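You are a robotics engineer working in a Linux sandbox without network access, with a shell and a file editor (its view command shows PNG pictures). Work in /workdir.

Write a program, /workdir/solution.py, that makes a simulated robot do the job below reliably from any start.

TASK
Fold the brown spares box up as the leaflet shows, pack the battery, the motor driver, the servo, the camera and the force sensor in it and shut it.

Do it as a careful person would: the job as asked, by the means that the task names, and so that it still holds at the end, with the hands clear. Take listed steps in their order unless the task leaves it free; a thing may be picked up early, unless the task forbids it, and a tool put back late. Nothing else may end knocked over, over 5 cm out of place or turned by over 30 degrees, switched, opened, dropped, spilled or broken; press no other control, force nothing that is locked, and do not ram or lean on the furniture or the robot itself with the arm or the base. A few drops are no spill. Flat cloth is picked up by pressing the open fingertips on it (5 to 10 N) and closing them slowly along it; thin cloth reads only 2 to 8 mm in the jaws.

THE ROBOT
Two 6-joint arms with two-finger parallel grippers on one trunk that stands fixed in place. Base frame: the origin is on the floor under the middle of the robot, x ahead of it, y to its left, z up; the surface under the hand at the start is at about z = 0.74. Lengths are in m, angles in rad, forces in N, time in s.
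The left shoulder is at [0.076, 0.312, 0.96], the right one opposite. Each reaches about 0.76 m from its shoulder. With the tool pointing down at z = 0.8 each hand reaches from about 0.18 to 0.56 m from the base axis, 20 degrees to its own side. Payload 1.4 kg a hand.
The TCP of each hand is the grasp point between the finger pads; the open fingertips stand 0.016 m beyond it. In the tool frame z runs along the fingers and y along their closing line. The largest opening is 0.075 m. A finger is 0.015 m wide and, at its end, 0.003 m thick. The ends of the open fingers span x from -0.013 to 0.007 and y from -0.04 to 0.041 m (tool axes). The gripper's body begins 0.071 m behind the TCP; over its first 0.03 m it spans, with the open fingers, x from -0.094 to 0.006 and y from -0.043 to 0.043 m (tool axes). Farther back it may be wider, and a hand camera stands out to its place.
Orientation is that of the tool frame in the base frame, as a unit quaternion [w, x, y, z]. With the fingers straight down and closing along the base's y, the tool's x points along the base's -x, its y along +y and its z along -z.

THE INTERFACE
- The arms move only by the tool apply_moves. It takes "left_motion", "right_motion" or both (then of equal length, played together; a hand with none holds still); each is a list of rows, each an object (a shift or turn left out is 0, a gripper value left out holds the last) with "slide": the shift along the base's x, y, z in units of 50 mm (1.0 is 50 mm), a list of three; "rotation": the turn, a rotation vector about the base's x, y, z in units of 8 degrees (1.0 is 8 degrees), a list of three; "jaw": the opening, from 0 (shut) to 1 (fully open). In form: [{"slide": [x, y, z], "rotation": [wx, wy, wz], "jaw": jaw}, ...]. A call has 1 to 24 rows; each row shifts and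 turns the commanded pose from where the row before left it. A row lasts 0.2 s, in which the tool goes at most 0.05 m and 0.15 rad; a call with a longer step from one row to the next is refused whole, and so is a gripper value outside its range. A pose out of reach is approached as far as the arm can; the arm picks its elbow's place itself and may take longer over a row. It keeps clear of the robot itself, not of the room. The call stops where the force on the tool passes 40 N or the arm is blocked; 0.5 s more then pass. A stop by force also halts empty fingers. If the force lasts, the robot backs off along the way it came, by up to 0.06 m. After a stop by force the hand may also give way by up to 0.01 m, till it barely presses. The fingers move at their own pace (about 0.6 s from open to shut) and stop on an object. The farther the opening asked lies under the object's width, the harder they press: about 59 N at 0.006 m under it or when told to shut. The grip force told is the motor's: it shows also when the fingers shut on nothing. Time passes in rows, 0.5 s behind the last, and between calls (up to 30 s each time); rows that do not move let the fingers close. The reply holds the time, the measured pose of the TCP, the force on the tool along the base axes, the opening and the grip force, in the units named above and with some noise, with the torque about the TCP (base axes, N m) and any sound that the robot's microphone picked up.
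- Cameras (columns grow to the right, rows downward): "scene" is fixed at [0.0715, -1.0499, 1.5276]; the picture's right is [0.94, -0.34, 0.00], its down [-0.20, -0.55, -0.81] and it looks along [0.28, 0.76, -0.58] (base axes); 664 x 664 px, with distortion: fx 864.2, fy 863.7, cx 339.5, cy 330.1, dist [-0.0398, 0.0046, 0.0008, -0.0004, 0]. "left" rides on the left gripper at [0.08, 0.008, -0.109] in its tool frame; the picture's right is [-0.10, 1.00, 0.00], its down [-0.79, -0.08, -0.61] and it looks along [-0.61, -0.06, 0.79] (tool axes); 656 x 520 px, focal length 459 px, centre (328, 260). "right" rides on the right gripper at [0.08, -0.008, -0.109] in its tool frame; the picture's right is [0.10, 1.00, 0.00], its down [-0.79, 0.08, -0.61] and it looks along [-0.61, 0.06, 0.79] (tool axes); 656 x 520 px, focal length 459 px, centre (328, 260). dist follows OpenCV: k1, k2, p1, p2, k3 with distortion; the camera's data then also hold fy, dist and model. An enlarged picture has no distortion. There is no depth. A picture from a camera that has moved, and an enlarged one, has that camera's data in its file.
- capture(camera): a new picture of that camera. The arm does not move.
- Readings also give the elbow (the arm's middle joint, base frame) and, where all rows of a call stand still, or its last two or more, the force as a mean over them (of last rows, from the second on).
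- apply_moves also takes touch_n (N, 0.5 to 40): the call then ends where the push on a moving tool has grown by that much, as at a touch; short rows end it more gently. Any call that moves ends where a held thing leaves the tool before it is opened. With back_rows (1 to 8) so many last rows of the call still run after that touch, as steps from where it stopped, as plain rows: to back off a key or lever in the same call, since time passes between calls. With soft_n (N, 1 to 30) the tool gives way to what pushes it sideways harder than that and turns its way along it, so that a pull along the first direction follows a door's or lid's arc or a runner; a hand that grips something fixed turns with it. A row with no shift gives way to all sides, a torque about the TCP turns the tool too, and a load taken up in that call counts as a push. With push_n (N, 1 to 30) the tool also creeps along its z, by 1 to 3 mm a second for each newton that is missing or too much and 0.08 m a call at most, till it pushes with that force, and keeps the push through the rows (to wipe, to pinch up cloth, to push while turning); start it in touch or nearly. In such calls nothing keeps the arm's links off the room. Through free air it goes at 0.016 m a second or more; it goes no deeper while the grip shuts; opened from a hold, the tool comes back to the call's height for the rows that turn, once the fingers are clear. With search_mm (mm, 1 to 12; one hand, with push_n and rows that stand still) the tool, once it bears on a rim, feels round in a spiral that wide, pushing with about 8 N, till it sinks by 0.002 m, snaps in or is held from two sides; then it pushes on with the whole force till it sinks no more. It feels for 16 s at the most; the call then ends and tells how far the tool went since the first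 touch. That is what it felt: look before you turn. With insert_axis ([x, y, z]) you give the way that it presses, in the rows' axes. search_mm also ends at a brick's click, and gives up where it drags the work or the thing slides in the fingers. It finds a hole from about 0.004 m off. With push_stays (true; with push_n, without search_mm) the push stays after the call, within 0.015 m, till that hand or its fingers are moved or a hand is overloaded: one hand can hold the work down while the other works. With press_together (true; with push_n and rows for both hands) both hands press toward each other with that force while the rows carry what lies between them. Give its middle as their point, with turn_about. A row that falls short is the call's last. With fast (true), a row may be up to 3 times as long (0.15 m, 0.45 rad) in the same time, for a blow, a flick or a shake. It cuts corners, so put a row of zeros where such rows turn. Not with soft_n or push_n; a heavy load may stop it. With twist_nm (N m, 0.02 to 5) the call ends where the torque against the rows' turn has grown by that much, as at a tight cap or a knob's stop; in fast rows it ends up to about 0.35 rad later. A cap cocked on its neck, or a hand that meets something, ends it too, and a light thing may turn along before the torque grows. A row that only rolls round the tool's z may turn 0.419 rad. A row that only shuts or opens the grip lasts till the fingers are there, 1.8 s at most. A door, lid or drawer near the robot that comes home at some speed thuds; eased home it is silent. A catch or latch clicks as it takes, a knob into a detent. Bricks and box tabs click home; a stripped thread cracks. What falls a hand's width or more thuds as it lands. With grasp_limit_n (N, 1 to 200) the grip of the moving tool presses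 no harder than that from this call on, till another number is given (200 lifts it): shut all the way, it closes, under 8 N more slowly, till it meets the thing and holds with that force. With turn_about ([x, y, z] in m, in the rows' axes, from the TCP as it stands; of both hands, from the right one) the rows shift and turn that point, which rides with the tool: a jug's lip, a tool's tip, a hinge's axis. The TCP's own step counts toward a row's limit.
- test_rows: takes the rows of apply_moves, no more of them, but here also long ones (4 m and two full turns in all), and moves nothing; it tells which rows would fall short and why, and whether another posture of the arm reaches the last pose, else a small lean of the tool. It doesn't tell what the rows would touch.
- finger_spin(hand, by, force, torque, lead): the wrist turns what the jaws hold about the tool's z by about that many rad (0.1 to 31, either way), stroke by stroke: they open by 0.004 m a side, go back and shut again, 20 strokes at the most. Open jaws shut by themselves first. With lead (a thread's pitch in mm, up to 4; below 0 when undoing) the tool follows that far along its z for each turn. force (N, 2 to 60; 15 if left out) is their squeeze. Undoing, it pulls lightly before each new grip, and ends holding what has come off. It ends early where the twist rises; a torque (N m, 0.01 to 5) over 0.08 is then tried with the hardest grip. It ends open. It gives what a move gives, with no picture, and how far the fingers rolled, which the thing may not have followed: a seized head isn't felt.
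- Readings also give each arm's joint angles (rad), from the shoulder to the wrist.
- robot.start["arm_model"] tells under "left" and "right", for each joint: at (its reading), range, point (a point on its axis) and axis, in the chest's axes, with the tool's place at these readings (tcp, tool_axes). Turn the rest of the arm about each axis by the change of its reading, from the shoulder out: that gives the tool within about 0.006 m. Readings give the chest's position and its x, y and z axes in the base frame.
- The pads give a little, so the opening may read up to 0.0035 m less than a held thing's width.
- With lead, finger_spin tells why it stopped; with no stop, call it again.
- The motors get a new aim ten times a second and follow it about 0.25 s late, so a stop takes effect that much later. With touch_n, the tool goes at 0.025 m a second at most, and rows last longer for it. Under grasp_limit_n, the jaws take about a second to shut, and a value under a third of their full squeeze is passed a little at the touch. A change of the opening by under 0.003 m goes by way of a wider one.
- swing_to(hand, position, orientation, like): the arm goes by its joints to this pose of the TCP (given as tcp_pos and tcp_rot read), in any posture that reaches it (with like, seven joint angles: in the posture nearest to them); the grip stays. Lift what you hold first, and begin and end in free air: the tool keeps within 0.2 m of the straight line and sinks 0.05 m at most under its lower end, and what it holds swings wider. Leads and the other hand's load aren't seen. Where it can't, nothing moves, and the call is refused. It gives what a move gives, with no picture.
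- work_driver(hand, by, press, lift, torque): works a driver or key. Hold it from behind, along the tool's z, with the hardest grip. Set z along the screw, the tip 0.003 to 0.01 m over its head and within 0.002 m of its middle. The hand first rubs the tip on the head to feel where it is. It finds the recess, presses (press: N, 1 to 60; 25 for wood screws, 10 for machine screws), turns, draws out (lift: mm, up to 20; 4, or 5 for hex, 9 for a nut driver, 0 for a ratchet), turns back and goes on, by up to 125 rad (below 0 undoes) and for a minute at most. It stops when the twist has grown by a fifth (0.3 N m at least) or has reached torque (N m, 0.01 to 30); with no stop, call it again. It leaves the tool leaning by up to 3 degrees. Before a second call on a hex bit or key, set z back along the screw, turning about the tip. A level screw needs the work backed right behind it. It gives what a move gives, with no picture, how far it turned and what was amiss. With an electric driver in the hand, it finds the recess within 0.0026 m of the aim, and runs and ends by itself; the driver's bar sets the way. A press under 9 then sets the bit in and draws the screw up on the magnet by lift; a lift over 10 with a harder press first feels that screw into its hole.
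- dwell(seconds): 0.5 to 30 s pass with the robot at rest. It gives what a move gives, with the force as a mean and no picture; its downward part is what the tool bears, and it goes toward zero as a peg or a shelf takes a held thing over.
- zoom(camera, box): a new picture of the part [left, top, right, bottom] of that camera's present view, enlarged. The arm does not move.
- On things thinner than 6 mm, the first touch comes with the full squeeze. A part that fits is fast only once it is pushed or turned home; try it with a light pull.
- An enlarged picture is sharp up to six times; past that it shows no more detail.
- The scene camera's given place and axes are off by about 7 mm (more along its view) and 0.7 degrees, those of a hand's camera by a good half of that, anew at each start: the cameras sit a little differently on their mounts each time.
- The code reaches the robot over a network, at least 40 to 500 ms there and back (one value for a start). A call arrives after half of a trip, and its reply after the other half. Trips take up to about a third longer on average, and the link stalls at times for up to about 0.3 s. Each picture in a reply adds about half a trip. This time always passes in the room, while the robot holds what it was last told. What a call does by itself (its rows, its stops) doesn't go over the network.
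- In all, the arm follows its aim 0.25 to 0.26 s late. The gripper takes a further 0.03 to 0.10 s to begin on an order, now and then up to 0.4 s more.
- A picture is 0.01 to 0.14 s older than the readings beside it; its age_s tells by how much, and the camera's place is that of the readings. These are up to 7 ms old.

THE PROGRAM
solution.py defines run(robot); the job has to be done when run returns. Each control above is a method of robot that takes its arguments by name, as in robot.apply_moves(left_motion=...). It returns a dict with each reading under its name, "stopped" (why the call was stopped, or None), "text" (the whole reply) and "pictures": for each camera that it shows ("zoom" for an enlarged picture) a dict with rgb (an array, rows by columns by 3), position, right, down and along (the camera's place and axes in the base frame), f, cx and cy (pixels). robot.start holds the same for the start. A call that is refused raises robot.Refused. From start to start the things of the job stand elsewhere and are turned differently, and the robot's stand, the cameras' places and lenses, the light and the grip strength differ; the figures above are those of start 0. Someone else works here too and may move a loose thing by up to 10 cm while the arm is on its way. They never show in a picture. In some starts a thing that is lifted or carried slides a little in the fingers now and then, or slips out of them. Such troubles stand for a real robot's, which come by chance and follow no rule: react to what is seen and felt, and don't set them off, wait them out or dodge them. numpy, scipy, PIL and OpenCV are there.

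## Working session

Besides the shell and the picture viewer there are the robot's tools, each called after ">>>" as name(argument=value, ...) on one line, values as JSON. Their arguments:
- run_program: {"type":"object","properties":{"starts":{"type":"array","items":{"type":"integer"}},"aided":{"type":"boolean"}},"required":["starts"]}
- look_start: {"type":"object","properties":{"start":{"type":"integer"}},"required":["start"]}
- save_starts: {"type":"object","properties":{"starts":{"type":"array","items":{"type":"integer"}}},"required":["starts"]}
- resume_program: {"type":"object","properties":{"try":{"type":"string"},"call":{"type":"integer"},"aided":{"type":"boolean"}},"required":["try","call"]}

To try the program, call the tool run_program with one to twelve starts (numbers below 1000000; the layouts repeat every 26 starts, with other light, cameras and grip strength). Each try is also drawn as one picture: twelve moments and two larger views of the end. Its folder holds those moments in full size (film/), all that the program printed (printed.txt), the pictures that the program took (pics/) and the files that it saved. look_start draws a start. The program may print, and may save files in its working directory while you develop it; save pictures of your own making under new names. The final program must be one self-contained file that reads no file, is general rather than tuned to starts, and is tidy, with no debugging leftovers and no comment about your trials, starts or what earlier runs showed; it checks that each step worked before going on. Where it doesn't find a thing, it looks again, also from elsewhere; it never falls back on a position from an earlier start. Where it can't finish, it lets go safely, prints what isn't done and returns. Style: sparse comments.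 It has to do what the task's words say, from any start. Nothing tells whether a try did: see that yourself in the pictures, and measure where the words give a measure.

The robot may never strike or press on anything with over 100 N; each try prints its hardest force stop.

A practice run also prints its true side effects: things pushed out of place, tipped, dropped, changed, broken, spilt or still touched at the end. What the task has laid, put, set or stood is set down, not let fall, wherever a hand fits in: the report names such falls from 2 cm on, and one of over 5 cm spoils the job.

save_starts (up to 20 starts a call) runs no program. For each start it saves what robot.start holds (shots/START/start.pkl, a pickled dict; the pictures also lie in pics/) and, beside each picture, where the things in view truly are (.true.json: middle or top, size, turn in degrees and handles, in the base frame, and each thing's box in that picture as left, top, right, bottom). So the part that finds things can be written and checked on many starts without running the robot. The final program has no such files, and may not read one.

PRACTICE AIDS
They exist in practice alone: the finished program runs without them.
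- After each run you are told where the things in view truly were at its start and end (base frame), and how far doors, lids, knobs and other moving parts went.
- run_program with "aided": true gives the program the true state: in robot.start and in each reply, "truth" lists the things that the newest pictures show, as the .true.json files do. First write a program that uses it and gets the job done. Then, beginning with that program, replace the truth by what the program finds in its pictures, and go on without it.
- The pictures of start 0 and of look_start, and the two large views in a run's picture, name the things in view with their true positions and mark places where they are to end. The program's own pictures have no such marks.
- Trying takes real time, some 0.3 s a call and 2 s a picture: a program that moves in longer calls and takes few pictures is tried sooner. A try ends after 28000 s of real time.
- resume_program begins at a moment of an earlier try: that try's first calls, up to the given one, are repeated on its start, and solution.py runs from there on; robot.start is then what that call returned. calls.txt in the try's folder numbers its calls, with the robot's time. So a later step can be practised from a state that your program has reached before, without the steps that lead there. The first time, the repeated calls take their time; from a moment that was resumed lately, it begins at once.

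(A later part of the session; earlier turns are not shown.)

```bash
cd /workdir; cat src/h_job.py; cat src/e_bench.py
```

```text
# The job.

class Job(Folder):
    def lay_out(self):
        """Takes the bench to reach as far as the things on it, and picks the blank's working place."""
        blank, parts = self.box.cloud(), np.array([part.pose[:3, 3] for part in self.parts])
        low, high = np.r_[blank, parts].min(0), np.r_[blank, parts].max(0)
        self.blocks = [np.array([(low[0] + 0.12, -2, 0), (2, low[1] - 0.08, 0.98)]), np.array([(-1, max(high[1] + 0.13, 0.55), 0), (2, 2, 2)])]
        self.spots = np.array([(x, y, TABLE) for x in np.arange(max(self.edge + 0.05, 0.26), 0.61, 0.02)
                               for y in np.arange(low[1] + 0.005, max(high[1], 0.48), 0.02) if x < blank[:, 0].max() - 0.03 or y > 0.36])
        facing, x = np.sign(self.box.pose[1, 1]), max(self.edge + 0.086, 0.38)
        least = low[1] + (0.29 if facing > 0 else 0.4)

        def cost(y):
            self.site = on_table(x, y, 90 - 90 * facing)
            return 300 * abs(y - 0.03 * facing) + 1500 * max(0, least - y) + np.clip(-600 * self.room(parts), 0, 12).sum()

        cost(min(np.arange(-0.03, 0.085, 0.01), key=cost))
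        print('site', self.edge, self.site[:2, 3] * 1000, self.room(parts) * 1000, parts[:, :2].ravel() * 1000)

    def nearest_first(self, kind):
        return [f"left {kind}", f"right {kind}"][::round(self.site[0, 0])]

    def site_for(self, name):
        """The working place for a crease: one on the robot's side has to lie over the bench, one on the far side in reach."""
        beyond = (self.site @ PANELS[name].hinge)[0, 3] - self.site[0, 3]
        x = max(self.edge + 0.138, 0.385) if beyond < 0 else np.clip(self.edge + 0.08, 0.375, 0.43)
        return shift(x - self.site[0, 3]) @ self.site if abs(beyond) > 0.05 else self.site

    def room(self, points):
        """By how much a part at each point would be clear of the work on the blank and of its way there."""
        outline = np.r_[RIM[::3], GRID[::5]]
        work = apply(self.site, np.r_[outline, [(x, -0.215, 0) for x in (-0.02, 0.02)]])
        first = self.site_for(self.nearest_first("side")[0])
        way = np.concatenate([apply(blend(self.box.pose, first, share), outline) for share in (0.25, 0.5, 0.75, 1)])
        return np.min([np.linalg.norm(points[:, None] - cloud, axis=2).min(1) - margin for cloud, margin in ((work, 0.07), (way, 0.04))], axis=0)

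    def make_room(self, allowed):
        """Sets parts that lie in the way aside."""
        for part in self.parts:
            def better_spots():
                here, others = part.pose[:3, 3], np.array([other.pose[:3, 3] for other in self.parts if other is not part])
                room = np.minimum(self.room(self.spots), np.linalg.norm(self.spots[:, None] - others, axis=2).min(1) - 0.08)
                reach = np.hypot(self.spots[:, 0] - 0.06, self.spots[:, 1] - 0.3 * np.sign(here[1]))
                costs = np.linalg.norm(self.spots - here, axis=1) - 12 * np.minimum(room, 0.015) + 5 * np.maximum(reach - 0.5, 0)
                now = self.room(here[None])[0]
                return [self.spots[i] for i in np.argsort(costs)[:3] if now < -allowed and room[i] > now + 0.018 and reach[i] < 0.58]

            def step(attempt):
                self.move(part, [(2 * i, shift(*spot) @ rz(yaw)) for i, spot in enumerate(spots) for yaw in range(0, 360, 30)])
                spots.clear()

            spots = better_spots()
            self.insist(f"the {part.name} would not be set aside", lambda: not spots, step, crease=None)

    def insist(self, complaint, done, step, tries=5, crease="base"):
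        """Repeats a step until it has worked, with the blank at the working place for a crease, if one is named."""
        cramped, nudges = False, itertools.cycle((-0.012, 0, 0.015))
        for attempt in range(tries):
            try:
                if cramped:
                    self.let_go()
                if done():
                    return
                if crease and cramped:
                    self.drag(shift(next(nudges), -0.4 * self.site[1, 3]) @ self.site_for(crease))
                elif crease:
                    self.settle(crease)
                cramped = False
                step(attempt)
            except Stopped as e:
                print('STOPPED', e)
                self.back_off()
            except OutOfReach as e:
                print('REACH', e)
                cramped = True
        if not done():
            raise Failed(complaint)

    def settle(self, name):
        site, hinge = self.site_for(name), PANELS[name].hinge

        def placed():
            self.measured()
            off = np.maximum(np.abs(gap(self.box.pose, site)), np.abs(gap(self.box.pose @ hinge, site @ hinge)))
            return np.all(off[[0, 1, 5]] < (0.028, 0.038, 0.15)) and self.box.pose[0, 3] > min(site[0, 3], self.edge + 0.08) - 0.018

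        self.make_room(0.035)
        self.insist("the blank would not slide into place", placed, lambda attempt: self.drag(site), 8, None)

    def lift_edge(self, name):
        chain, tried = FRONT if name in FRONT else [name], []

        def raised():
            self.measured(chain[0]), self.measured(name)
            angles = [self.box.angle[link] for link in chain]
            return sum(angles) > 45 or spot(chain, angles, PANELS[name].width)[1] > 7.8

        self.insist(f"the {name} would not lift", raised, lambda attempt: self.pry(name, tried), 16, name)

    def stand_up(self, name, least, angle):
        presses = []

        def step(attempt):
            self.lift_edge(name)
            if attempt > 1 and self.box.angle[name] < 22:
                self.pry(name, [])
                self.lift_edge(name)
            presses.append(self.box.angle[name] > 45)
            self.crease(name, angle + 2 * sum(presses), 12 if "side" in name else 7)

        self.lift_edge(name)
        self.insist(f"the {name} would not stay up", lambda: self.measured(name) > least - 2 * sum(presses), step, 7)

    def fold_front(self, attempt):
        def curled():
            return self.measured("front wall") > 14 and self.measured("inner wall") + self.box.angle["wall top"] > 50

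        def curl(attempt):
            self.lift_edge("inner wall")
            self.curl_front(128 + 4 * attempt)

        self.insist("the inner wall would not bend over", curled, curl, 4)
        self.roll_front()

    def turn_in(self, name, least):
        self.insist(f"the {name} would not stay in", lambda: self.box.angle[name] > 45 and self.measured(name) > least,
                    lambda attempt: self.fold_ear(name, 19 if name in FRONT_EARS else 0, 1.5 + attempt))

    def prepare(self):
        self.insist("the blank is not to be measured", lambda: self.edge, lambda attempt: self.survey(), 3, None)
        self.lay_out()
        self.make_room(0.005)

    def fold_tray(self):
        for name in self.nearest_first("side"):
            self.stand_up(name, 72, 142)
        for name in FRONT_EARS + BACK_EARS:
            self.turn_in(name, 64 if name in FRONT_EARS else 86)
        self.insist("the inner wall's tabs would not go home", lambda: self.box.locked, self.fold_front)

    def fold_lid(self):
        self.site = shift(y=-np.clip(self.site[1, 3] * self.site[1, 1] + 0.01, 0, 0.07) * self.site[1, 1]) @ self.site
        for name in self.nearest_first("wing")[::-1]:
            self.stand_up(name, 90, 170)
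        self.stand_up("flap", 52, 120)
        self.let_go()
        for name in BACK_EARS:
            self.box.expect(name, self.box.angle[name], 6)
        for name in BACK_EARS:
            self.turn_in(name, 83)
        for name in ("left wing", "right wing", *BACK_EARS):
            self.box.expect(name, self.box.angle[name], 0.1)
        self.insist("the back wall would not rise", lambda: self.measured("back wall") + self.box.angle["lid"] / 2 > 28,
                    lambda attempt: self.raise_back(), tries=4)

    def in_place(self):
        """After an upset, sees how the lid stands and brings a displaced tray back."""
        box = self.box
        if self.lost:
            self.measured()
            box.expect("back wall", box.angle["back wall"], 4.9)
            box.expect("back wall", self.measured("back wall"), 0.5)
        displaced = np.any(np.abs(gap(box.pose, self.site))[[0, 1, 5]] > (0.06, 0.07, 0.25))
        if displaced and not self.nearer(-1).load and box.angle["back wall"] + box.angle["lid"] < 120:
            self.tow(self.site)
            self.measured()
        return self

    def fill(self):
        for name in BACK:
            self.box.expect(name, self.box.angle[name], 0.5)
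        for part in self.parts:
            self.insist(f"the {part.name} would not go in", lambda: part.packed, lambda attempt: self.in_place().pack(part), 7, None)

    def is_shut(self):
        """Whether a fresh picture shows the lid down, with none of the parts in sight and no card sticking out."""
        box = self.box
        if self.measured("back wall") + self.measured("lid") < 170:
            return False
        view = self.look(self.face(apply(box.pose, (0, -0.04, 0.048)), 120, [], across=box.pose[:3, 1]))
        print('shut?', box.mismatch(view), [part.name for part in view.parts])
        if self.lost or box.mismatch(view) > 0.6 or any(self.inside(part) for part in view.parts):
            box.expect_all(BACK, (55, 50, 55), (20, 20, 20))
            self.measured("back wall"), self.measured("lid")
            return False
        return box.angle["back wall"] + box.angle["lid"] > 174

    def close(self):
        self.insist("the lid would not shut", self.is_shut, lambda attempt: self.in_place().shut(), 6, None)

    def retire(self):
        for arm in self.arms:
            if arm.load:
                free = self.spots[self.room(self.spots) > -0.02]
                spots = free[np.argsort(np.linalg.norm(free - arm.pose[:3, 3], axis=1))[:6]]
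                self.put(arm, [(0, shift(*spot) @ rz(yaw)) for spot in spots for yaw in range(0, 360, 30)], False)
            self.let_go(arm)
        for arm in self.arms:
            self.park(arm).go()


def run(robot):
    job = Job(robot)
    steps = [("find the blank and the parts", job.prepare), ("fold the tray", job.fold_tray), ("fold the lid", job.fold_lid),
             ("pack the parts", job.fill), ("shut the box", job.close)]
    try:
        while steps:
            steps[0][1]()
            steps.pop(0)
        print("The box is folded, packed and shut.")
    except (Failed, robot.Refused) as trouble:
        print(f"Stopped, as {trouble}. Not done: {', '.join(name for name, _ in steps)}.")
        job.back_off()
    with contextlib.suppress(Failed, robot.Refused):
        job.retire()
# The bench: what is where, how to get about without touching it, and how to look at it.

BODY = np.array([(-1, -0.4, 0.8), (0.173, 0.4, 0.873)])
LOOKOUTS = [(0.27, 0.3, 0, 0), (0.37, 0.28, -65, 0), (0.42, 0.28, 0, 24), (0.36, 0.28, 80, 0), (0.24, 0.3, 100, 12),
            (0.47, 0.28, 80, 12), (0.47, 0.28, 0, 24), (0.47, 0.2, 0, 24), (0.36, 0.28, -100, 0), (0.24, 0.3, -60, 24),
            (0.29, 0.2, -80, 0), (0.27, 0.17, 0, 0), (0.33, 0.2, 110, 0)]
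PART_GRIP = 30


def off_block(balls, block):
    outside = np.maximum(block[0] - balls[:, :3], balls[:, :3] - block[1])
    return (np.linalg.norm(np.maximum(outside, 0), axis=1) + np.minimum(outside.max(1), 0) - balls[:, 3]).min()


def as_balls(points, radius):
    return np.insert(np.reshape(points, (-1, 3)), 3, radius, axis=1)


def tilted(pose, toward, deg):
    """The pose with the hand leaning about the tip toward a heading."""
    return frame((rz(toward) @ ry(deg) @ rz(-toward) @ pose)[:3, :3], pose[:3, 3])


def height(pose):
    return (pose[2, 3] - TABLE) * 1000


class Sighting:
    """What a fitted view tells about its arm's errors."""

    def __init__(self, view, box):
        self.arm, self.tcp, self.opening, self.covariance = view.arm, view.tcp, view.opening, view.covariance
        self.centre, self.focal, self.in_box = view.centre, view.focal, inv(box.pose) @ view.pose
        self.tips = [view.fingertip(guess) if view.opening > 45 else None for guess in self.arm.tip_pixels(view, self.arm.errors)]


class Bench:
    def __init__(self, robot):
        self.rig = Rig(robot)
        self.left, self.right = self.arms = self.rig.arms
        self.parts = [kind(name) for name, kind in KINDS.items()]
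        self.box, self.edge, self.lost, self.blocks, self.alarms = None, None, False, [], []

    def clearance(self, arm, pose, opening=None, cloud=None, other=True):
        balls = arm.balls(pose, opening)
        believed = arm.balls(arm.believed(pose), opening)
        gaps = [off_block(believed, BODY), *(off_block(balls, block) for block in self.blocks)]
        gaps += [apart(balls, part.balls()) for part in self.parts if part.lying]
        gaps += [z - radius - TABLE for _, _, z, radius in balls[balls[:, 3] > 0.016]]
        if cloud is not None:
            gaps += [apart(balls, as_balls(cloud, 0.003))]
        if other:
            mate = self.rig.other(arm)
            gaps += [apart(believed, mate.balls(mate.believed(mate.goal))) - 0.02]
        return min(gaps)

    def standing(self, later=()):
        cloud = np.unique(np.r_[self.box.cloud(), self.box.cloud(later)], axis=0)
        return np.r_[cloud[cloud[:, 2] > TABLE + 0.008], [(0, 0, 0)]]

    def possible(self, arm, pose, opening, other=True, cloud=None):
        other = other and self.rig.other(arm).push.any()
        return arm.slack(pose) > 1.5 and self.clearance(arm, pose, opening, cloud, other) > 0.003

    def over_bench(self, pose, opening):
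        return pose[0, 3] - abs(pose[0, 1]) * opening / 2000 > self.edge + 0.025

    def within_reach(self, arm, pose):
        shoulder = atand(0.3 * arm.side - pose[1, 3], 0.06 - pose[0, 3])
        leans = [tilted(pose, shoulder, lean) for lean in (0, 8, 16, -8, 24, -16, 32, 40, 50, 60, 75)]
        return max(leans, key=lambda leaning: min(arm.slack(leaning), 2))

    def route(self, arm, goal):
        """The lowest way to the goal that keeps clear, and by how much it fails to. Near its ends it may be as tight as they are."""
        cloud = self.box.cloud() if self.box else None
        tight = [(end, self.clearance(arm, end, cloud=cloud) - 0.002) for end in (arm.goal, goal)]

        def lack(pose):
            reaches = [(room, np.linalg.norm(gap(end, pose) * (1, 1, 1, 0.1, 0.1, 0.1))) for end, room in tight]
            wanted = min(0.014, *(min(max(room, 0) + 0.06 * far, room + 0.25 * far) for room, far in reaches))
            return max(0, wanted - self.clearance(arm, pose, cloud=cloud))

        routes = []
        detours = ((0, 0, False), (0, 0, True), (60, 0, False), (-20, 100, True), (50, 100, False))
        for (ahead, aside, straight), floor in itertools.product(detours, (0, 50, 80, 110, 150, 200, 250)):
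            ends = [arm.posture(self.within_reach(arm, mm(ahead, aside * arm.side, max(0, floor - height(pose))) @ pose))
                    for pose in (arm.goal, goal)]
            way = np.array([arm.placed(q) for q in np.linspace(*ends, 2 + int(np.abs(ends[1] - ends[0]).max() / 6))])
            if straight:
                way[:, :3, 3] = np.linspace(way[0, :3, 3], way[-1, :3, 3], len(way))
            way = [*way, goal]
            checked = way + [blend(arm.goal, way[0], 0.5), blend(way[-2], goal, 0.5)]
            routes.append((max(map(lack, checked)), way))
            if routes[-1][0] < 0.001:
                break
        return min(routes, key=lambda route: route[0])

    def travel(self, arm, goal, *later):
        """Queues the way to the goal. The other hand first makes room for it and for the later poses."""
        lack, way = self.route(arm, goal)
        mate = self.rig.other(arm)
        if not mate.push.any() and min(apart(arm.balls(pose), mate.balls(mate.goal)) for pose in (*way, *later)) < 0.06:
            self.park(mate).go()
            lack, way = self.route(arm, goal)
        if lack > 0.012:
            raise OutOfReach(f"no clear way for the {arm.name} hand")
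        return arm.to(*way, speed=0.23)

    def park(self, arm):
        places = [on_table(0.3, y * arm.side) @ mm(z=z) @ DOWN for y, z in ((0.37, 200), (0.35, 260))]
        place = max(places, key=lambda pose: min(0.01, self.clearance(arm, pose, other=False)))
        return arm.to(*self.route(arm, self.within_reach(arm, place))[1], speed=0.23)

    def glance(self, arm):
        """Ends the queued motion, takes a picture and notes the parts that it shows."""
        self.rig.play()
        arm.resync()
        view = arm.view()
        view.parts = []
        for part in self.parts:
            misfit, pose, size = part.sought(view)
            if misfit < 1.9 and part not in (self.left.load, self.right.load):
                part.pose, part.size, part.lying = pose, size, True
                view.parts.append(part)
        for balls in [part.balls() for part in self.parts if part.lying] + [arm.cargo(arm.pose)]:
            view.hide(balls)
        return view

    def look(self, arm, spread=0.012, swing=4, least=0.52):
        """Also updates the box and the hand's place from the picture."""
        view = self.glance(arm)
        self.lost = not self.box.track(view, spread, swing, least)
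        if not self.lost:
            arm.trust(view)
        return view

    def confirm(self, arm):
        """Looks just before a touch and gives the step up if the box is not where it was planned for."""
        before = self.box.pose
        # Being back at the place of an alarm means that the box had not moved and that the view from here is poor.
        poor = any(np.linalg.norm(gap(place, arm.goal)[:3]) < 0.012 for place in self.alarms)
        self.look(arm, least=0.35 if poor else 0.52)
        moved, self.lost = gap(before, self.box.pose), self.lost and not poor
        if self.lost or np.linalg.norm(moved[:3]) > 0.018 or abs(moved[5]) > 0.1:
            self.lost, self.alarms = True, [*self.alarms[-2:], arm.goal]
            raise Stopped("the box has moved")

    def vantage(self, arm, point, above, tried, across):
        """Cost and pose of the handiest new place from which the hand's camera shows the point, not looking across."""
        shoulder, now = atand(0.3 * arm.side - point[1], 0.06 - point[0]), arm.posture(arm.goal)
        poses = [(lean, tilted(shift(*point), shoulder, lean) @ rz(yaw) @ mm(-0.9 * above, 0, above) @ DOWN)
                 for yaw in range(0, 360, 20) for lean in (0, 12, 24, 36)]
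        costs = [lean + np.abs(arm.posture(pose) - now).max() / 3 + 60 * abs(pose[:3, 0] @ across)
                 + sum(80 * max(0, pose[:3, 0] @ old[:3, 0]) ** 3 for old in tried) for lean, pose in poses]
        cloud, mate = self.box.cloud(), self.rig.other(arm)
        for i in np.argsort(costs):
            pose = poses[i][1]
            if height(pose) > 45 and self.possible(arm, pose, 75, cloud=cloud + (0, 0, 0.012)):
                if not mate.push.any() or apart(arm.balls(pose, 75), mate.balls(mate.goal)) > 0.04:
                    return costs[i], pose
        return np.inf, None

    def face(self, point, above, tried, across=(0, 0, 0)):
        """Brings a free hand's camera to bear on the point, from another side than those tried."""
        offers = [(*self.vantage(arm, point, above, tried, across), arm) for arm in self.arms if not arm.load]
        _, pose, arm = min(offers, key=lambda offer: offer[0] + 100 * offer[2].push.any())
        if pose is None:
            raise Failed("no camera can be brought there")
        tried.append(pose)
        self.let_go(arm)
        if self.rig.other(arm).push.any() and self.route(arm, pose)[0] > 0.001:
            self.let_go(self.rig.other(arm))
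        return self.travel(arm, pose).jaw(75, 1)

    def let_go(self, *arms):
        for arm in arms or self.arms:
            if arm.push.any():
                arm.to(mm(z=40) @ arm.goal).go()

    def measured(self, name="base"):
        """The angle of a crease, after as many looks as it takes to see it."""
        box, tried = self.box, []
        while self.lost or name in box.unseen and len(tried) < 5:
            if len(tried) == 7:
                raise Failed("the box is not to be seen")
            if len(tried) >= 2 and name in box.unseen:
                box.doubt[name] = 30
            if self.lost:
                self.find_again(self.face(box.middle("base"), 130, tried), 0.52 - 0.03 * max(0, len(tried) - 2))
            else:
                self.look(self.face(box.middle(name), 75, tried, across=box.hinge(name)[:3, 0] * ("ear" not in name)))
        box.unseen.discard(name)
        return box.angle[name]

    def scene(self):
        view = View(self.rig.robot.capture(camera="scene")["pictures"]["scene"])
        view.hide(np.concatenate([arm.balls(arm.pose) for arm in self.arms]) + (0, 0, 0, 0.01))
        return view

    def find_again(self, arm, least):
        view = self.look(arm, 0.03, 8, least)
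        if self.lost:
            self.box.place_roughly([view, view, self.scene()])
            self.lost = not self.box.track(view, 0.04, 8, 0.62)

    def way_apart(self, arm):
        """A step in mm away from the other arm, if that is close."""
        mine, theirs = (hand.balls(hand.read() @ TIP) for hand in (arm, self.rig.other(arm)))
        room, step = min(((np.linalg.norm(a[:3] - b[:3]) - a[3] - b[3], a[:3] - b[:3]) for a in mine for b in theirs), key=lambda pair: pair[0])
        return (15 * unit(step) + (0, 5 * arm.side, 0)) * (room < 0.015)

    def back_off(self):
        self.lost = True
        for attempt in range(4):
            ways = {arm: self.way_apart(arm) * (1 + attempt) for arm in self.arms}
            for arm in self.arms:
                rise = max((80 if arm.load else 120) - height(arm.goal), 25 * (height(arm.goal) < 125)) * (attempt != 2)
                clear = self.within_reach(arm, mm(*ways[arm][:2], rise) @ arm.goal)
                # Springy card follows the opening fingers, so they open all the way before they rise far.
                arm.jaw(0 if arm.load else arm.width + 22, 1).to(blend(arm.goal, clear, 0.12), speed=0.1)
                arm.jaw(0 if arm.load else 75, 3).to(clear, speed=0.1)
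            with contextlib.suppress(Stopped):
                self.rig.play()
                if attempt != 2:
                    break
        for arm in self.arms:
            arm.resync()
            if arm.load and arm.width < 12:
                arm.load.pose, arm.load = on_table(*arm.pose[:2, 3]), None
            arm.wait(1).go(grasp_limit_n=PART_GRIP if arm.load else 200)

    def overlook(self, x, y, yaw, lean):
        for arm in self.arms:
            pose = tilted(on_table(x, y * arm.side, yaw * arm.side) @ mm(z=215) @ DOWN, 180, lean)
            lack, way = self.route(arm.jaw(0 if arm.load else 75), self.within_reach(arm, pose))
            if lack < 0.01 and self.possible(arm, way[-1], 75):
                arm.to(*way, speed=0.23)
        return [self.glance(arm) for arm in self.arms]

    def search(self, parts):
        for lookout in LOOKOUTS[2:] + LOOKOUTS[:2]:
            if not all(part.lying for part in parts):
                self.overlook(*lookout)
        for part in parts:
            if not part.lying:
                raise Failed(f"the {part.name} is not to be seen")

    def spot_blank(self):
        scene, views = self.scene(), self.overlook(*LOOKOUTS[0])
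        for lookout in LOOKOUTS[1:]:
            views += self.overlook(*lookout)
            rough = find_blank([scene, *views])
            for pose in (rough, rough @ mm(y=145) @ rz(180)):
                due, found = np.sum([fit_blank(view, pose)[1:] for view in views], axis=0)
                if found > 0.55 * due + 100:
                    return pose, views
        raise Failed("the blank is not to be seen")

    def survey(self):
        pose, views = self.spot_blank()
        x, y, _ = apply(pose, (0, 0.07, 0))
        for ahead, z, yaw, lean, opening in ((-0.06, 90, 0, -10, 75), (0, 120, 75, 12, 52), (0, 110, -75, -5, 75)):
            for arm in self.arms:
                place = on_table(np.clip(x, 0.39, 0.45) + ahead, np.clip(y, -0.05, 0.08) + 0.15 * arm.side - 0.03 * sind(yaw))
                arm.jaw(opening).to(self.within_reach(arm, place @ mm(z=z) @ rx(lean) @ rz(yaw) @ DOWN), speed=0.23)
            views += [self.glance(arm) for arm in self.arms]
        self.box = Box(self.calibrate(pose, views))
        for part in self.parts:
            part.pose = None
            misfit, pose, size = min((part.sought(view) for view in views), key=lambda match: match[0])
            part.lying = misfit < 1.9
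            if part.lying:
                part.pose, part.size = pose, size
        self.search(self.parts)
        nearest = min(part.pose[0, 3] for part in self.parts)
        self.edge = near_edge(views, min(nearest - 0.01, x)) or min(nearest - 0.04, self.box.cloud()[:, 0].min() + 0.025)

    def calibrate(self, pose, views):
        """Finds the arms' errors from views of the flat blank, and returns its true pose."""
        for closeness in ((), (0.02, 3, (15, 10, 6, 4, 3, 3))):
            good = []
            for view in views:
                box, due, found = fit_blank(view, pose, *closeness)
                if found > max(60, 0.8 * due):
                    good.append(Sighting(view, box))
            if min(sum(view.arm is arm for view in good) for arm in self.arms) < 2:
                raise Stopped("the blank's edges are not to be seen")
            pose = self.rig.calibrate(pose, good)
        for view in views:
            view.free[3:-3, 3:-3] = True
            view.arm.aim(view)
        return pose
```

```bash
cd /workdir; sed -n 1,270p src/g_fold.py
```

```text
# Folding.

BACK = ("back wall", "lid", "flap")
FRONT_HOLDS = [(abs(x) / 5 + y / 4, x, y) for x in (-30, 0, 30) for y in (42, 55)]


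def spot(names, angles, radius, off=0.0):
    """A place on the last of a chain of panels, or off its outer face, in the frame of the first crease."""
    lengths, slopes = [*(PANELS[name].width for name in names[:-1]), radius], np.cumsum(angles)
    return lengths @ cosd(slopes) + off * sind(slopes[-1]), lengths @ sind(slopes) - off * cosd(slopes[-1])


class Stance:
    """A hand with its jaws across a crease. Places are in mm in the crease's frame; a positive lean is inward."""

    def __init__(self, box, arm, name, along, flip, sway):
        self.box, self.arm, self.name, self.along = box, arm, name, -along * np.sign(flip)
        self.grip = rx(sway) @ rz(flip) @ DOWN
        self.cost, self.flip = 0.25 * abs(sway) + 0.06 * abs(along), flip
        self.renew()

    def renew(self):
        self.hinge = self.box.hinge(self.name)
        return self

    def at(self, x, z, lean, beside=0.0):
        return self.hinge @ mm(x, self.along, z) @ ry(-lean) @ mm(beside) @ self.grip

    def finger(self):
        """Where the outer fingertip has got to."""
        tip = inv(self.hinge) @ self.arm.pose
        return (tip[:3, 3] * 1000 + tip[:3, 1] * np.sign(tip[0, 1]) * self.arm.width / 2)[::2]


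class Sweep:
    """The outer finger leads a raised edge up with its pad, on which it hardly slides, and pushes the panel over with its tip."""

    def __init__(self, stance, lean, width, start, centre):
        self.stance, self.arm, self.lean, self.width, self.start, self.centre = stance, stance.arm, lean, width, start, centre
        self.cost, self.off, self.give = stance.cost - lean / 3, np.interp(start, (10, 45), (9, 16)), 1.0
        if "wing" in stance.name:
            self.cost += (25 + stance.along * PANELS[stance.name].hinge[1, 1]) / 4

    def at(self, angle, off=0.0, above=0.0):
        """The opening and the pose for that angle of the panel."""
        depth = np.interp(angle, (45, 90), (min(1 + self.width * sind(self.start), 12), 12))
        opening = 75 if above else np.interp(angle, (50, 95), (75, 24))
        x = self.centre[0] + (self.width - depth * (angle > 90)) * cosd(angle) + 1.5 * sind(angle) + off
        z = self.centre[1] + self.width * sind(angle) - depth * sind(max(angle, 90)) + 1.5 + above
        return opening, self.stance.at(x, z, np.interp(angle, (85, 125), (-4, self.lean)), -opening / 2)

    def way(self, end):
        return [self.at(self.start, self.off, 30), self.at(self.start), self.at(90), self.at(end), self.at(90, 40, 35)]

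    def push(self, angle, newtons):
        return self.give * newtons * self.stance.hinge[:3, :3] @ (-sind(max(angle, 90)), 0, cosd(max(angle, 90)))

    def reached(self):
        x, z = self.stance.finger()
        return 90 - atand(x - self.centre[0], z - self.centre[1])

    def move(self, angle, newtons=0.0, behind=0.0):
        opening, pose = self.at(angle)
        return self.arm.jaw(opening).to(pose, speed=0.049, push=self.push(angle - behind, newtons))

    def rise(self):
        arm, (opening, beside) = self.arm, self.at(self.start, self.off)
        arm.jaw(opening).land(beside)
        self.move(self.start, np.interp(self.start, (25, 45), (7, 2))).wait(2)
        for angle in np.linspace(self.start, 95, 2 + int((95 - self.start) / 7))[1:]:
            arm.push = self.push(90, max(np.interp(angle, (35, 60), (7, 2)), np.interp(angle - self.start, (0, 45), (2, 6))))
            opening, pose = self.at(angle)
            arm.jaw(opening).step(pose)
        arm.go()

    def over(self, end):
        """The soft wrist lags sideways, so each step starts from where the tip has got to."""
        for _ in range(7):
            angle = min(end, max(self.reached(), 85) + 24)
            self.move(angle, 7, 6).go()
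            if self.reached() > end - 9:
                break


class Folder(Mover):
    def nearer(self, end):
        """The hand on the side of the lid (1) or of the front wall (-1)."""
        return self.left if end * self.box.pose[1, 1] > 0 else self.right

    def stances(self, name, arms, sways, places=None):
        places = places or ((14,) if "wall" in name else (0, -25, 25) if "wing" in name else (0, -25, 25, -50, 50))
        stances = [Stance(self.box, arm, name, *rest) for arm in arms for rest in itertools.product(places, (90, -90), sways)]
        return sorted(stances, key=lambda stance: stance.cost)

    def bear(self, arm, newtons):
        """Presses down until the reading shows about that force."""
        (arm if arm.push.any() else arm.press(0.6 * newtons)).go()
        for _ in range(4):
            lack = newtons - arm.force[2]
            if -7 < lack < 4:
                break
            more = np.clip(0.7 * lack - arm.push[2], 0.3 * newtons, 1.5 * newtons) / -arm.push[2]
            arm.to(arm.goal, speed=0.05, push=more * arm.push).go()

    def holds(self, spots):
        """Cost, hand, place and opening for the ways to pin the blank at one of the spots. No place means staying put."""
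        styles = [*((0.2 * abs(lean), 75, ry(lean)) for lean in (0, -15, 15, -30, 30)), (4, 0, rx(0)), (12, 0, rx(20)), (12, 0, rx(-20))]
        for arm, (cost, x, y) in itertools.product(self.arms, spots):
            point = (self.box.pose @ mm(x, y))[:3, 3]
            if arm.push.any() and np.linalg.norm(point - arm.goal[:3, 3]) < 0.025:
                yield -25, arm, None, arm.opening
            for yaw, (extra, opening, lean) in itertools.product(range(0, 360, 30), styles):
                yield cost + extra - 60 * arm.side * point[1], arm, mm(x, y, 3) @ rz(yaw) @ lean @ DOWN, opening

    def hold_for(self, ways, spots, later=()):
        """Picks one of the ways (cost, hand, openings and poses), pins the blank with the other hand and returns the way's number."""
        def swept(worker):
            for number, (cost, arm, way) in enumerate(ways):
                if arm is worker and all(self.possible(arm, pose, opening, other=False) for opening, pose in way):
                    yield cost, np.concatenate([arm.balls(arm.believed(pose), opening) for opening, pose in way]), number

        beside = {self.rig.other(worker): list(itertools.islice(swept(worker), 14)) for worker in self.arms}
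        standing, least, best = self.standing(later), np.inf, None
        for cost, arm, place, opening in sorted(self.holds(spots), key=lambda hold: hold[0]):
            rivals = [way for way in beside[arm] if cost + way[0] < least]
            pose = arm.goal if place is None else self.box.pose @ place
            if rivals and self.over_bench(pose, opening) and arm.slack(pose) > 2:
                bulk = arm.balls(arm.believed(pose), opening)
                bulk = np.r_[bulk, bulk[-16:] + (0, 0, 0.04, 0)]
                total, number = min((cost + extra + 2000 * max(0, 0.034 - apart(bulk, balls)), number) for extra, balls, number in rivals)
                if total < least and all(self.possible(arm, mm(z=z) @ pose, opening + 10, False, standing) for z in (0, 40)):
                    least, best = total, (number, arm, place, opening)
                    near = min(apart(bulk, balls) for _, balls, n in rivals if n == number)
        if best is None:
            raise OutOfReach("the hands cannot both reach the blank")
        number, holder, place, opening = best
        print('hold', holder.name, number, f'{near:.3f} {ways[number][0]:.0f} {least:.0f}', opening if place is not None else None)
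        if place is not None:
            self.let_go()
            self.confirm(self.travel(holder.jaw(opening), mm(z=40) @ self.box.pose @ place))
            self.bear(holder.land(self.box.pose @ place), 22)
        return number

    def drag_grip(self, arm, end, places):
        standing = self.standing()
        for _, x, y, yaw, lean in sorted((abs(lean) + 0.1 * np.hypot(x, y - places[0]), x, y, yaw, lean) for x, y, yaw, lean
                                         in itertools.product((0, -45, 45), places, range(0, 360, 30), (0, -15, 15, -30, 30))):
            grip = mm(x, y, 3) @ rz(yaw) @ ry(lean) @ DOWN
            poses = [mm(z=z) @ pose @ grip for pose in (self.box.pose, end) for z in (0, 40)]
            if all(self.over_bench(pose, 75) and arm.slack(pose) > 6 and self.possible(arm, pose, 75) for pose in poses):
                if self.possible(arm, poses[0], 85, cloud=standing):
                    return grip
        return None

    def drag(self, goal):
        """Slides the blank toward the goal under lightly pressed fingertips; turning it takes both hands."""
        box, off = self.box, gap(self.box.pose, goal)
        self.let_go()
        teams = [{self.nearer(1): (240, 275, 210), self.nearer(-1): (-45, -20)}] * int(abs(off[5]) > 0.07)
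        for team, share in itertools.product(teams + [{arm: (60, 0, 120, 200)} for arm in self.arms], (1, 0.5)):
            end = nudged(box.pose, share * off * (1, 1, 0, 0, 0, len(team) - 1))
            grips = {arm: self.drag_grip(arm, end, places) for arm, places in team.items()}
            if all(grip is not None for grip in grips.values()):
                break
        else:
            raise Failed("the blank is out of reach")
        for arm, grip in grips.items():
            self.confirm(self.travel(arm.jaw(75), mm(z=40) @ box.pose @ grip, end @ grip))
            arm.land(box.pose @ grip).press(7).go()
        self.lost = True
        aims = {arm: end @ inv(box.pose) @ arm.pose for arm in team}
        for _ in range(3):
            for arm, grip in grips.items():
                lag = gap(arm.pose, aims[arm])[:2]
                arm.to(end @ grip, speed=0.08, push=arm.push + np.r_[200 * lag / max(1, np.linalg.norm(lag) / 0.012), 0])
            self.rig.play()
            lags = np.array([gap(arm.pose, aims[arm])[:2] for arm in team])
            box.pose = shift(*-lags.mean(0)) @ end
            if np.abs(lags).max() < 0.006:
                break
        for arm in team:
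            here = shift(*gap(arm.goal, arm.pose)[:2]) @ arm.goal
            arm.to(here).to(self.within_reach(arm, mm(z=90) @ here))
        self.look(arm, 0.03, 8)

    def tow(self, goal):
        """Slides the folded tray to the goal by its front wall."""
        box, arm = self.box, self.nearer(-1)
        for stance in self.stances("front wall", [arm], (0, -10, 10, -20, 20, -30, 30)):
            grip = inv(box.pose) @ stance.at(-3.5, 33, 0)
            if all(self.possible(arm, mm(z=z) @ pose @ grip, 40) for pose in (box.pose, goal) for z in (0, 50)):
                break
        else:
            raise OutOfReach("the tray is out of reach")
        self.park(self.rig.other(arm)).go()
        self.confirm(self.travel(arm.jaw(75), mm(z=50) @ box.pose @ grip))
        arm.jaw(40).to(box.pose @ grip, speed=0.08).go().jaw(0, 1).go(grasp_limit_n=PART_GRIP)
        box.pose, self.lost = goal, True
        arm.to(goal @ grip, speed=0.06).jaw(40, 3).to(mm(z=50) @ goal @ grip).go()
        self.back_off()

    def prying_stance(self, name, tried):
        """The stance in which the hand can roll farthest, and how far."""
        width, best = PANELS[name].width, (-np.inf, None, None)
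        for stance in self.stances(name, self.arms, (0, -8, 8, -16, 16)):
            arm, above = stance.arm, stance.at(width - 32, 28, -4)
            if best[0] < 39 - stance.cost and self.possible(arm, above, 75) and arm.slack(mm(z=-30) @ above) > 1:
                for lean in range(4, 37, 4):
                    rolled = stance.at(width - 70, 1.5, lean, 36)
                    if not self.possible(arm, rolled, 75):
                        break
                    merit = lean - stance.cost + min(15, arm.slack(above), arm.slack(rolled)) / 5 - 5 * tried.count(arm)
                    best = max(best, (merit, stance, lean), key=lambda entry: entry[0])
        if best[1] is None:
            raise OutOfReach(f"the {name} is out of reach")
        return best[1:]

    def pry(self, name, tried):
        """Lifts a flat panel's edge: one finger holds the blank down, the other bites the edge, the hand rolls."""
        self.let_go()
        width, (stance, lean) = PANELS[name].width, self.prying_stance(name, tried)
        arm, force = stance.arm, 22 if self.box.angle[name] > 4 else 30
        dip = ((2.5, 3.5, 2) if "side" in name else (3.5, 5, 2.5))[len(tried) % 3]
        tried.append(arm)
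        self.confirm(self.travel(arm.jaw(75), stance.at(width - 32, 28, -4), stance.at(width - 70, 1.5, lean, 36)))
        self.bear(arm.land(stance.renew().at(width - 32, 0.5, -dip)), 23)
        arm.jaw(width + 4).step(stance.at(width - 32, 0, 1 - dip)).wait(2).go(grasp_limit_n=14)
        heel, behind = width - 32 - arm.width / 2, arm.width - width
        print('Q pry', name, arm.name, force, lean, round(self.box.angle[name]))
        tell(self, arm, stance, name, 'bite')
        arm.jaw(width - 12, 1)
        for roll in np.linspace(0, lean, 7)[1:]:
            span = np.sqrt(width ** 2 - (behind * sind(roll)) ** 2) + behind * cosd(roll)
            arm.step(stance.at(heel, 1 - roll / 16, roll, span / 2))
        with contextlib.suppress(Stopped):
            arm.go(prying=arm, grasp_limit_n=force)
        slipped = "wing" in name and arm.width < width - 11
        self.box.expect(name, (2 if slipped else 13) + self.box.angle[name] / 2, 6)
        tell(self, arm, stance, name, 'roll')
        now = inv(stance.hinge) @ arm.pose
        lean = atand(now[0, 2], -now[2, 2])
        heel, arm.push = now[0, 3] * 1000 - arm.width / 2 * cosd(lean), np.array([0, 0, -6.0])
        for opening, roll in zip(np.minimum(np.linspace(arm.width + 8, 84, 5), 75), np.linspace(lean, 16, 6)[1:]):
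            arm.jaw(opening).step(stance.at(heel, 2.5, roll, opening / 2 - 1))
        arm.to(stance.at(heel, 18, 13, 37.5), self.within_reach(arm, stance.at(heel + 42, 38, 0))).go(grasp_limit_n=200)
        self.look(arm, 0.025, 6)
        tell(self, arm, stance, name, f'rest {self.box.angle[name]:.0f}')

    def sweep(self, name, arms, end, spots, width, start, centre=(0, 0)):
        """Pins the blank with one hand and sweeps a raised panel upright with the other."""
        stances = self.stances(name, arms, (0, -8, 8, -16, 16))
        sweeps = sorted((Sweep(stance, lean, width, min(start, 85), centre) for stance in stances for lean in (-4, -16)), key=lambda s: s.cost)
        sweep = sweeps[self.hold_for([(sweep.cost, sweep.arm, sweep.way(end)) for sweep in sweeps], spots, {name: end})]
        self.confirm(self.travel(sweep.arm.jaw(75), sweep.way(end)[0][1]))
        # The blank winds up the wrist of the hand that pins it, which takes up some of the push.
        lever = (inv(sweep.stance.renew().hinge) @ self.rig.other(sweep.arm).goal)[1, 3] - sweep.stance.along / 1000
        sweep.give = min(1 + 28 * lever ** 2, 1.8)
        print('Q sweep', name, sweep.arm.name, round(start), sweep.lean)
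        tell(self, sweep.arm, sweep.stance, name, 'land')
        sweep.rise()
        tell(self, sweep.arm, sweep.stance, name, 'mid 95')
        return sweep

    def crease(self, name, angle, newtons):
        """Folds a side wall, wing or flap well past upright, so that it stays up when it has sprung back."""
        box, start, rest = self.box, self.box.angle[name], 0.57 * angle
        rows = (0, -55, 55) if "side" in name else (185, 155) if name == "flap" else (185, 155, 110, 68, 50)
        spots = [(abs(y - rows[0]) / (4 if "wing" in name else 10), x, y) for x in (-55, -20, 20, 55) for y in rows]
        sweep = self.sweep(name, self.arms, angle, spots, PANELS[name].width, start)
        for ear in NAMES:
```

```bash
cd /workdir; cat src/d_arm.py; cat tools/st.py; cat tools/tidy.py
```

```text
# The arms. Poses are those of the fingertips' middle, with the tool's axes.

DOWN = ry(180)
TIP, RAIL = mm(z=16), mm(-87, 0, -72)
LOW = np.array([-148, -88, 28, -88, -88, -118])
HIGH = np.array([148, 118, 175, 88, 88, 118])
STIFFNESS = np.array([250, 230, 190, 19, 19, 11])
SAG = np.array([0.04, 0.1, 0.3])
# Spread of the errors: joint zeros, shoulder place, camera place and turn, sag.
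SPREAD = np.r_[[2.0] * 6, [0.008] * 3, [0.004] * 3, [0.008] * 3, 0.7 * SAG]
# Balls (x, y, z, radius) that cover a finger and the rest of the hand.
FINGER_BALLS = np.array([(0, 2, -6, 6), (2, 4, -16, 7), (-13, 2, -16, 6), (0, 6, -30, 9), (-14, 3, -30, 7), (-27, 2, -30, 6), (-2, 9, -46, 12),
                         (-22, 5, -46, 9), (-41, 2, -46, 8), (-4, 11, -68, 15), (-32, 6, -68, 14), (-62, 3, -68, 12)])
HAND_BALLS = np.array([(-20, 25, -105, 25), (-20, -25, -105, 25), (-68, 25, -105, 25), (-68, -25, -105, 25),
                       (-87, 36, -94, 11), (-87, -36, -94, 11), (-44, 0, -145, 33), (-44, 0, -185, 38),
                       (40, 0, -130, 10), (88, 0, -135, 18)])


class Stopped(Failed):
    pass


class OutOfReach(Failed):
    pass


def links(side, q):
    shoulder = shift(0.06, 0.3 * side, 0.96) @ rz(q[0]) @ shift(0.02) @ ry(q[1])
    elbow = shoulder @ shift(z=0.264) @ ry(q[2] - 90)
    wrist = elbow @ shift(0.245, 0, 0.06) @ ry(q[3])
    cross = wrist @ shift(0.074) @ rz(-q[4])
    return np.array([shoulder, elbow, wrist, cross, cross @ rx(q[5]) @ shift(0.1663, 0, -0.044) @ ry(90)])


def joints(side, tcp):
    w = apply(tcp, (-0.044, 0, -0.1663)) - (0.06, 0.3 * side, 0.96)
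    q0 = atand(w[1], w[0])
    local = rz(-q0) @ tcp
    z = local[:3, 2]
    pitch, q4 = atand(-z[2], z[0]), -atand(z[1], np.hypot(z[0], z[2]))
    y = (rz(q4) @ ry(-pitch) @ local)[:3, 1]
    r, h = np.hypot(w[0], w[1]) - 0.02 - 0.074 * cosd(pitch), w[2] + 0.074 * sind(pitch)
    a, b, d = 0.264, np.hypot(0.245, 0.06), np.hypot(r, h)
    q1 = atand(r, h) - np.degrees(np.arccos(np.clip((a * a + d * d - b * b) / (2 * a * d), -1, 1)))
    bend = np.degrees(np.arccos(np.clip((d * d - a * a - b * b) / (2 * a * b), -1, 1)))
    q2 = bend + atand(0.06, 0.245)
    return np.array([q0, q1, q2, pitch - q1 - q2 + 90, q4, atand(y[2], y[1])])


def sag_torques(side, q):
    r = links(side, np.r_[0, q[1:]])[:, 0, 3]
    places = np.array([(r[0] + r[1]) / 2, (r[1] + r[2]) / 2, r[3] + 0.45 * (r[3] - r[2])])
    return np.array([np.array([12.8, 8.8, 13.9])[i:] @ (places[i:] - r[i]) for i in range(3)])


def apart(balls, others):
    distance = np.linalg.norm(balls[:, None, :3] - others[None, :, :3], axis=2)
    return (distance - balls[:, None, 3] - others[None, :, 3]).min()


class Arm:
    def __init__(self, rig, name):
        self.rig, self.name, self.side = rig, name, 1 if name == "left" else -1
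        self.errors, self.bias = np.zeros(len(SPREAD)), np.zeros(3)
        self.load = self.hold = None
        self.mount = inv(self.read()) @ View(rig.robot.start["pictures"][name]).pose
        self.opening = min(75.0, self.width)
        self.restart()

    def restart(self):
        self.sent, self.goal, self.push, self.contact, self.rows = self.read(), self.pose, np.zeros(3), TIP, []

    def resync(self):
        """At rest in free air the reading tells where the command stands, which a stop may have shifted."""
        lag = np.linalg.norm(gap(self.sent, self.read()) * (1, 1, 1, 0.1, 0.1, 0.1))
        if not self.push.any() and np.linalg.norm(self.force) < 12:
            self.sent = blend(self.sent, self.read(), 1 if lag > 0.009 else 0.15)

    def read(self):
        w, *v = self.rig.readings[f"{self.name}_tcp_rot"]
        return frame(expm(unit(v) * 2 * np.arctan2(np.linalg.norm(v), w)), self.rig.readings[f"{self.name}_tcp_pos"])

    @property
    def pose(self):
        return shift(*self.bias) @ self.true(self.read(), self.errors)

    @property
    def width(self):
        return self.rig.readings[f"{self.name}_grip_width"] * 1000

    @property
    def force(self):
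        return np.array(self.rig.readings[f"{self.name}_ft_force"])

    def drift(self, q, errors):
        return errors[:6] + np.r_[0, (SAG + errors[15:]) * sag_torques(self.side, q), 0, 0]

    def true(self, tcp, errors):
        q = joints(self.side, tcp)
        return shift(*errors[6:9]) @ links(self.side, q + self.drift(q, errors))[-1] @ TIP

    def camera(self, errors):
        return inv(TIP) @ nudged(self.mount, errors[9:15])

    def posture(self, pose):
        q = joints(self.side, shift(*-self.errors[6:9] - self.bias) @ pose @ inv(TIP))
        return q - self.drift(q, self.errors)

    def placed(self, q):
        return shift(*self.errors[6:9] + self.bias) @ links(self.side, q + self.drift(q, self.errors))[-1] @ TIP

    def believed(self, pose):
        return links(self.side, self.posture(pose))[-1] @ TIP

    def slack(self, pose):
        q = self.posture(pose)
        return min((q - LOW).min(), (HIGH - q).min(), (q[2] - LOW[2] - 5) / 2)

    def cargo(self, pose):
        return self.load.balls(pose @ inv(self.hold.frame())) if self.load else np.zeros((0, 4))

    def balls(self, pose, opening=None):
        finger = FINGER_BALLS + (0, (self.opening if opening is None else opening) / 2, 0, 0)
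        hand = np.r_[finger, finger * (1, -1, 1, 1), HAND_BALLS] / 1000
        _, elbow, wrist, _, _ = links(self.side, joints(self.side, pose @ inv(TIP)))
        forearm = np.r_[np.linspace(wrist[:3, 3], elbow[:3, 3], 5), [apply(wrist, (0.07, 0, 0.06))]]
        return np.r_[self.cargo(pose), np.c_[apply(pose, hand[:, :3]), hand[:, 3]], np.c_[forearm, [0.042] * 6]]

    def order(self, pose, push):
        """The command that takes the tip to the pose and makes the soft joints push at the point of contact."""
        q = self.posture(pose)
        if push.any():
            tips = np.array([(links(self.side, q + step)[-1] @ self.contact)[:3, 3] for step in np.r_[[[0] * 6], np.eye(6) / 100]])
            q = q + np.degrees((tips[1:] - tips[0]) / np.radians(0.01) @ push / STIFFNESS)
        q[1] -= max(0, LOW[2] - q[2]) / 2
        return links(self.side, np.clip(q, LOW, HIGH))[-1]

    def to(self, *poses, speed=0.17, push=(0, 0, 0)):
        """Queues an eased motion through the poses; the push (N) builds up on the way to the first."""
        poses = [self.goal, *poses]
        pushes = np.r_[[self.push], np.broadcast_to(push, (len(poses) - 1, 3))]
        steps = np.array([gap(a, b) for a, b in zip(poses, poses[1:])])
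        changes = [steps[:, :3] / speed, steps[:, 3:] / 0.66, np.diff(pushes, axis=0) / 60]
        times = np.r_[0, np.cumsum(np.linalg.norm(changes, axis=2).max(0) + 1e-6)]
        pace = np.convolve(np.ones(int(np.ceil(times[-1] / ROW))), np.ones(1 + int(speed / 0.05)))
        for place in np.interp(np.cumsum(pace) / pace.sum() * times[-1], times, np.arange(len(poses))):
            i = min(int(place), len(steps) - 1)
            s = place - i
            self.rows.append((nudged(poses[i], s * steps[i]), (1 - s) * pushes[i] + s * pushes[i + 1], self.opening))
        self.goal, self.push = poses[-1], pushes[-1]
        return self

    def step(self, pose):
        self.goal = pose
        return self.wait(1)

    def land(self, pose):
        return self.to(mm(z=8) @ pose, speed=0.14).to(pose, speed=0.021)

    def press(self, newtons):
        return self.to(self.goal, speed=0.05, push=(0, 0, -newtons))

    def jaw(self, opening, rows=0):
        self.opening = float(np.clip(opening, 0, 75))
        return self.wait(rows)

    def wait(self, rows):
        self.rows += [(self.goal, self.push, self.opening)] * rows
        return self

    def go(self, **options):
        self.rig.play(**options)
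        return self

    def take(self, count):
        rows = []
        for pose, push, opening in self.rows[:count]:
            step = gap(self.sent, self.order(pose, push))
            step /= max(1, np.linalg.norm(step[:3]) / 0.049, np.linalg.norm(step[3:]) / 0.148)
            self.sent = nudged(self.sent, step)
            rows.append({"slide": (step[:3] / 0.05).tolist(), "rotation": (np.degrees(step[3:]) / 8).tolist(), "jaw": opening / 75})
        return rows

    def view(self):
        view = View(self.rig.robot.capture(camera=self.name)["pictures"][self.name])
        view.arm, view.tcp, view.opening = self, view.pose @ inv(self.mount), self.width
        self.aim(view)
        mate = self.rig.other(self)
        view.hide(mate.balls(mate.pose))
        return view

    def aim(self, view):
        tip = self.true(view.tcp, self.errors)
        view.pose = tip @ self.camera(self.errors)
        view.hide_hand(tip, view.opening)

    def trust(self, view):
        """Takes over where the fitted view says the tip is."""
        bias = gap(self.true(view.tcp, self.errors), view.pose @ inv(self.camera(self.errors)))[:3]
        self.goal, self.bias = shift(*bias - self.bias) @ self.goal, bias

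    def tip_pixels(self, view, errors):
        tips = apply(inv(self.camera(errors)), [(0.006, s * (view.opening / 2000 + 0.0019), 0) for s in (-1, 1)])
        return view.centre + view.focal * tips[:, :2] / tips[:, 2:]


class Rig:
    def __init__(self, robot):
        self.robot, self.readings, self.clicks = robot, {}, 0
        self.note(robot.start)
        self.left, self.right = self.arms = Arm(self, "left"), Arm(self, "right")

    def other(self, arm):
        return self.left if arm is self.right else self.right

    def note(self, reply):
        self.readings.update(reply, pictures=None)
        self.clicks += reply.get("text", "").count("click")

    def play(self, prying=None, **options):
        """Runs what both arms have queued. Card easing in the jaws or one jolt on a pinning hand stops a call, but not the motion."""
        arms = [arm for arm in self.arms if arm.rows or arm.push.any()]
        pinning = [arm.name for arm in arms if arm is prying or not arm.rows]
        left = max((len(arm.rows) for arm in arms), default=0)
        for arm in arms:
            arm.wait(left - len(arm.rows))
        while left:
            count = int(np.ceil(left / np.ceil(left / 24)))
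            reply = self.robot.apply_moves(**{f"{arm.name}_motion": arm.take(count) for arm in arms}, **options)
            self.note(reply)
            trouble = reply["stopped"] or "hand out of reach" in reply["text"] and "an arm fell short"
            eased = re.search(rf"row (\d+)(.*held thing left| \(({'|'.join(pinning)}) hand\): the force)", reply["text"])
            if eased and eased[3]:
                pinning.remove(eased[3])
            if trouble and (self.left.load or self.right.load or not eased):
                for arm in self.arms:
                    arm.restart()
                raise Stopped(trouble)
            count = max(1, int(eased[1])) if eased else count
            left -= count
            for arm in self.arms:
                arm.rows, arm.sent = arm.rows[count:], arm.read() if eased else arm.sent

    def rest(self, seconds):
        self.note(self.robot.dwell(seconds=seconds))

    def calibrate(self, pose, views):
        """Fits the arms' errors to views fitted to the blank at that pose, and returns the corrected pose."""
        noise = np.diag(np.r_[[0.0006] * 3, [0.002] * 3] ** 2)
        whiten = [np.linalg.inv(np.linalg.cholesky(view.covariance[:6, :6] + noise)) for view in views]

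        def unpacked(x):
            return dict(zip(self.arms, x[:-3].reshape(2, -1) * SPREAD)), shift(*x[-3:-1] / 20) @ pose @ rz(10 * x[-1])

        def astray(view, errors, box):
            return gap(view.arm.true(view.tcp, errors[view.arm]) @ view.arm.camera(errors[view.arm]), box @ view.in_box)

        def misses(x):
            errors, box = unpacked(x)
            result = []
            for view, weights in zip(views, whiten):
                result += [*weights @ astray(view, errors, box)]
                for seen, due in zip(view.tips, view.arm.tip_pixels(view, errors[view.arm])):
                    result += [] if seen is None else [*(seen - due) / 0.7]
            return np.r_[x, 2.5 * np.arcsinh(np.array(result) / 2.5)]

        guess = np.r_[self.left.errors / SPREAD, self.right.errors / SPREAD, np.zeros(3)]
        errors, box = unpacked(least_squares(misses, guess, method="lm", ftol=1e-3).x)
        if sum(np.linalg.norm(astray(view, errors, box)[:3]) > 0.02 for view in views) > 1:
            raise Stopped("the blank has moved")
        for arm in self.arms:
            arm.errors, arm.bias = errors[arm], np.zeros(3)
            arm.goal = arm.true(arm.sent, arm.errors)
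        return box


from dev import *
import io,dev
class U(pickle.Unpickler):
    def persistent_load(s,k): return None if k=='robot' else getattr(dev,k)
def state(run,n):
    S=pickle.load(open(f'/workdir/runs/{run}/states.pkl','rb'));k=max(c for c in S if c<=n)
    return U(io.BytesIO(S[k])).load()
import glob,re,sys
parts=[open(f).read().strip('\n') for f in sorted(glob.glob('/workdir/src/[a-y]_*.py'))]
out=[]
for l in '\n\n\n'.join(parts).split('\n'):
    s=l.strip()
    if s.startswith(("print('","tell(self","near = min(","view.score =")): continue
    l=l.replace(' as e:',':').replace('view = self.look(arm.jaw(75, 1))','self.look(arm.jaw(75, 1))')
    out.append(l)
t=re.sub(r'\n{4,}','\n\n\n','\n'.join(out))+'\n'
compile(t,'solution.py','exec')
open(sys.argv[1] if len(sys.argv)>1 else '/workdir/solution.py','w').write(t)
```

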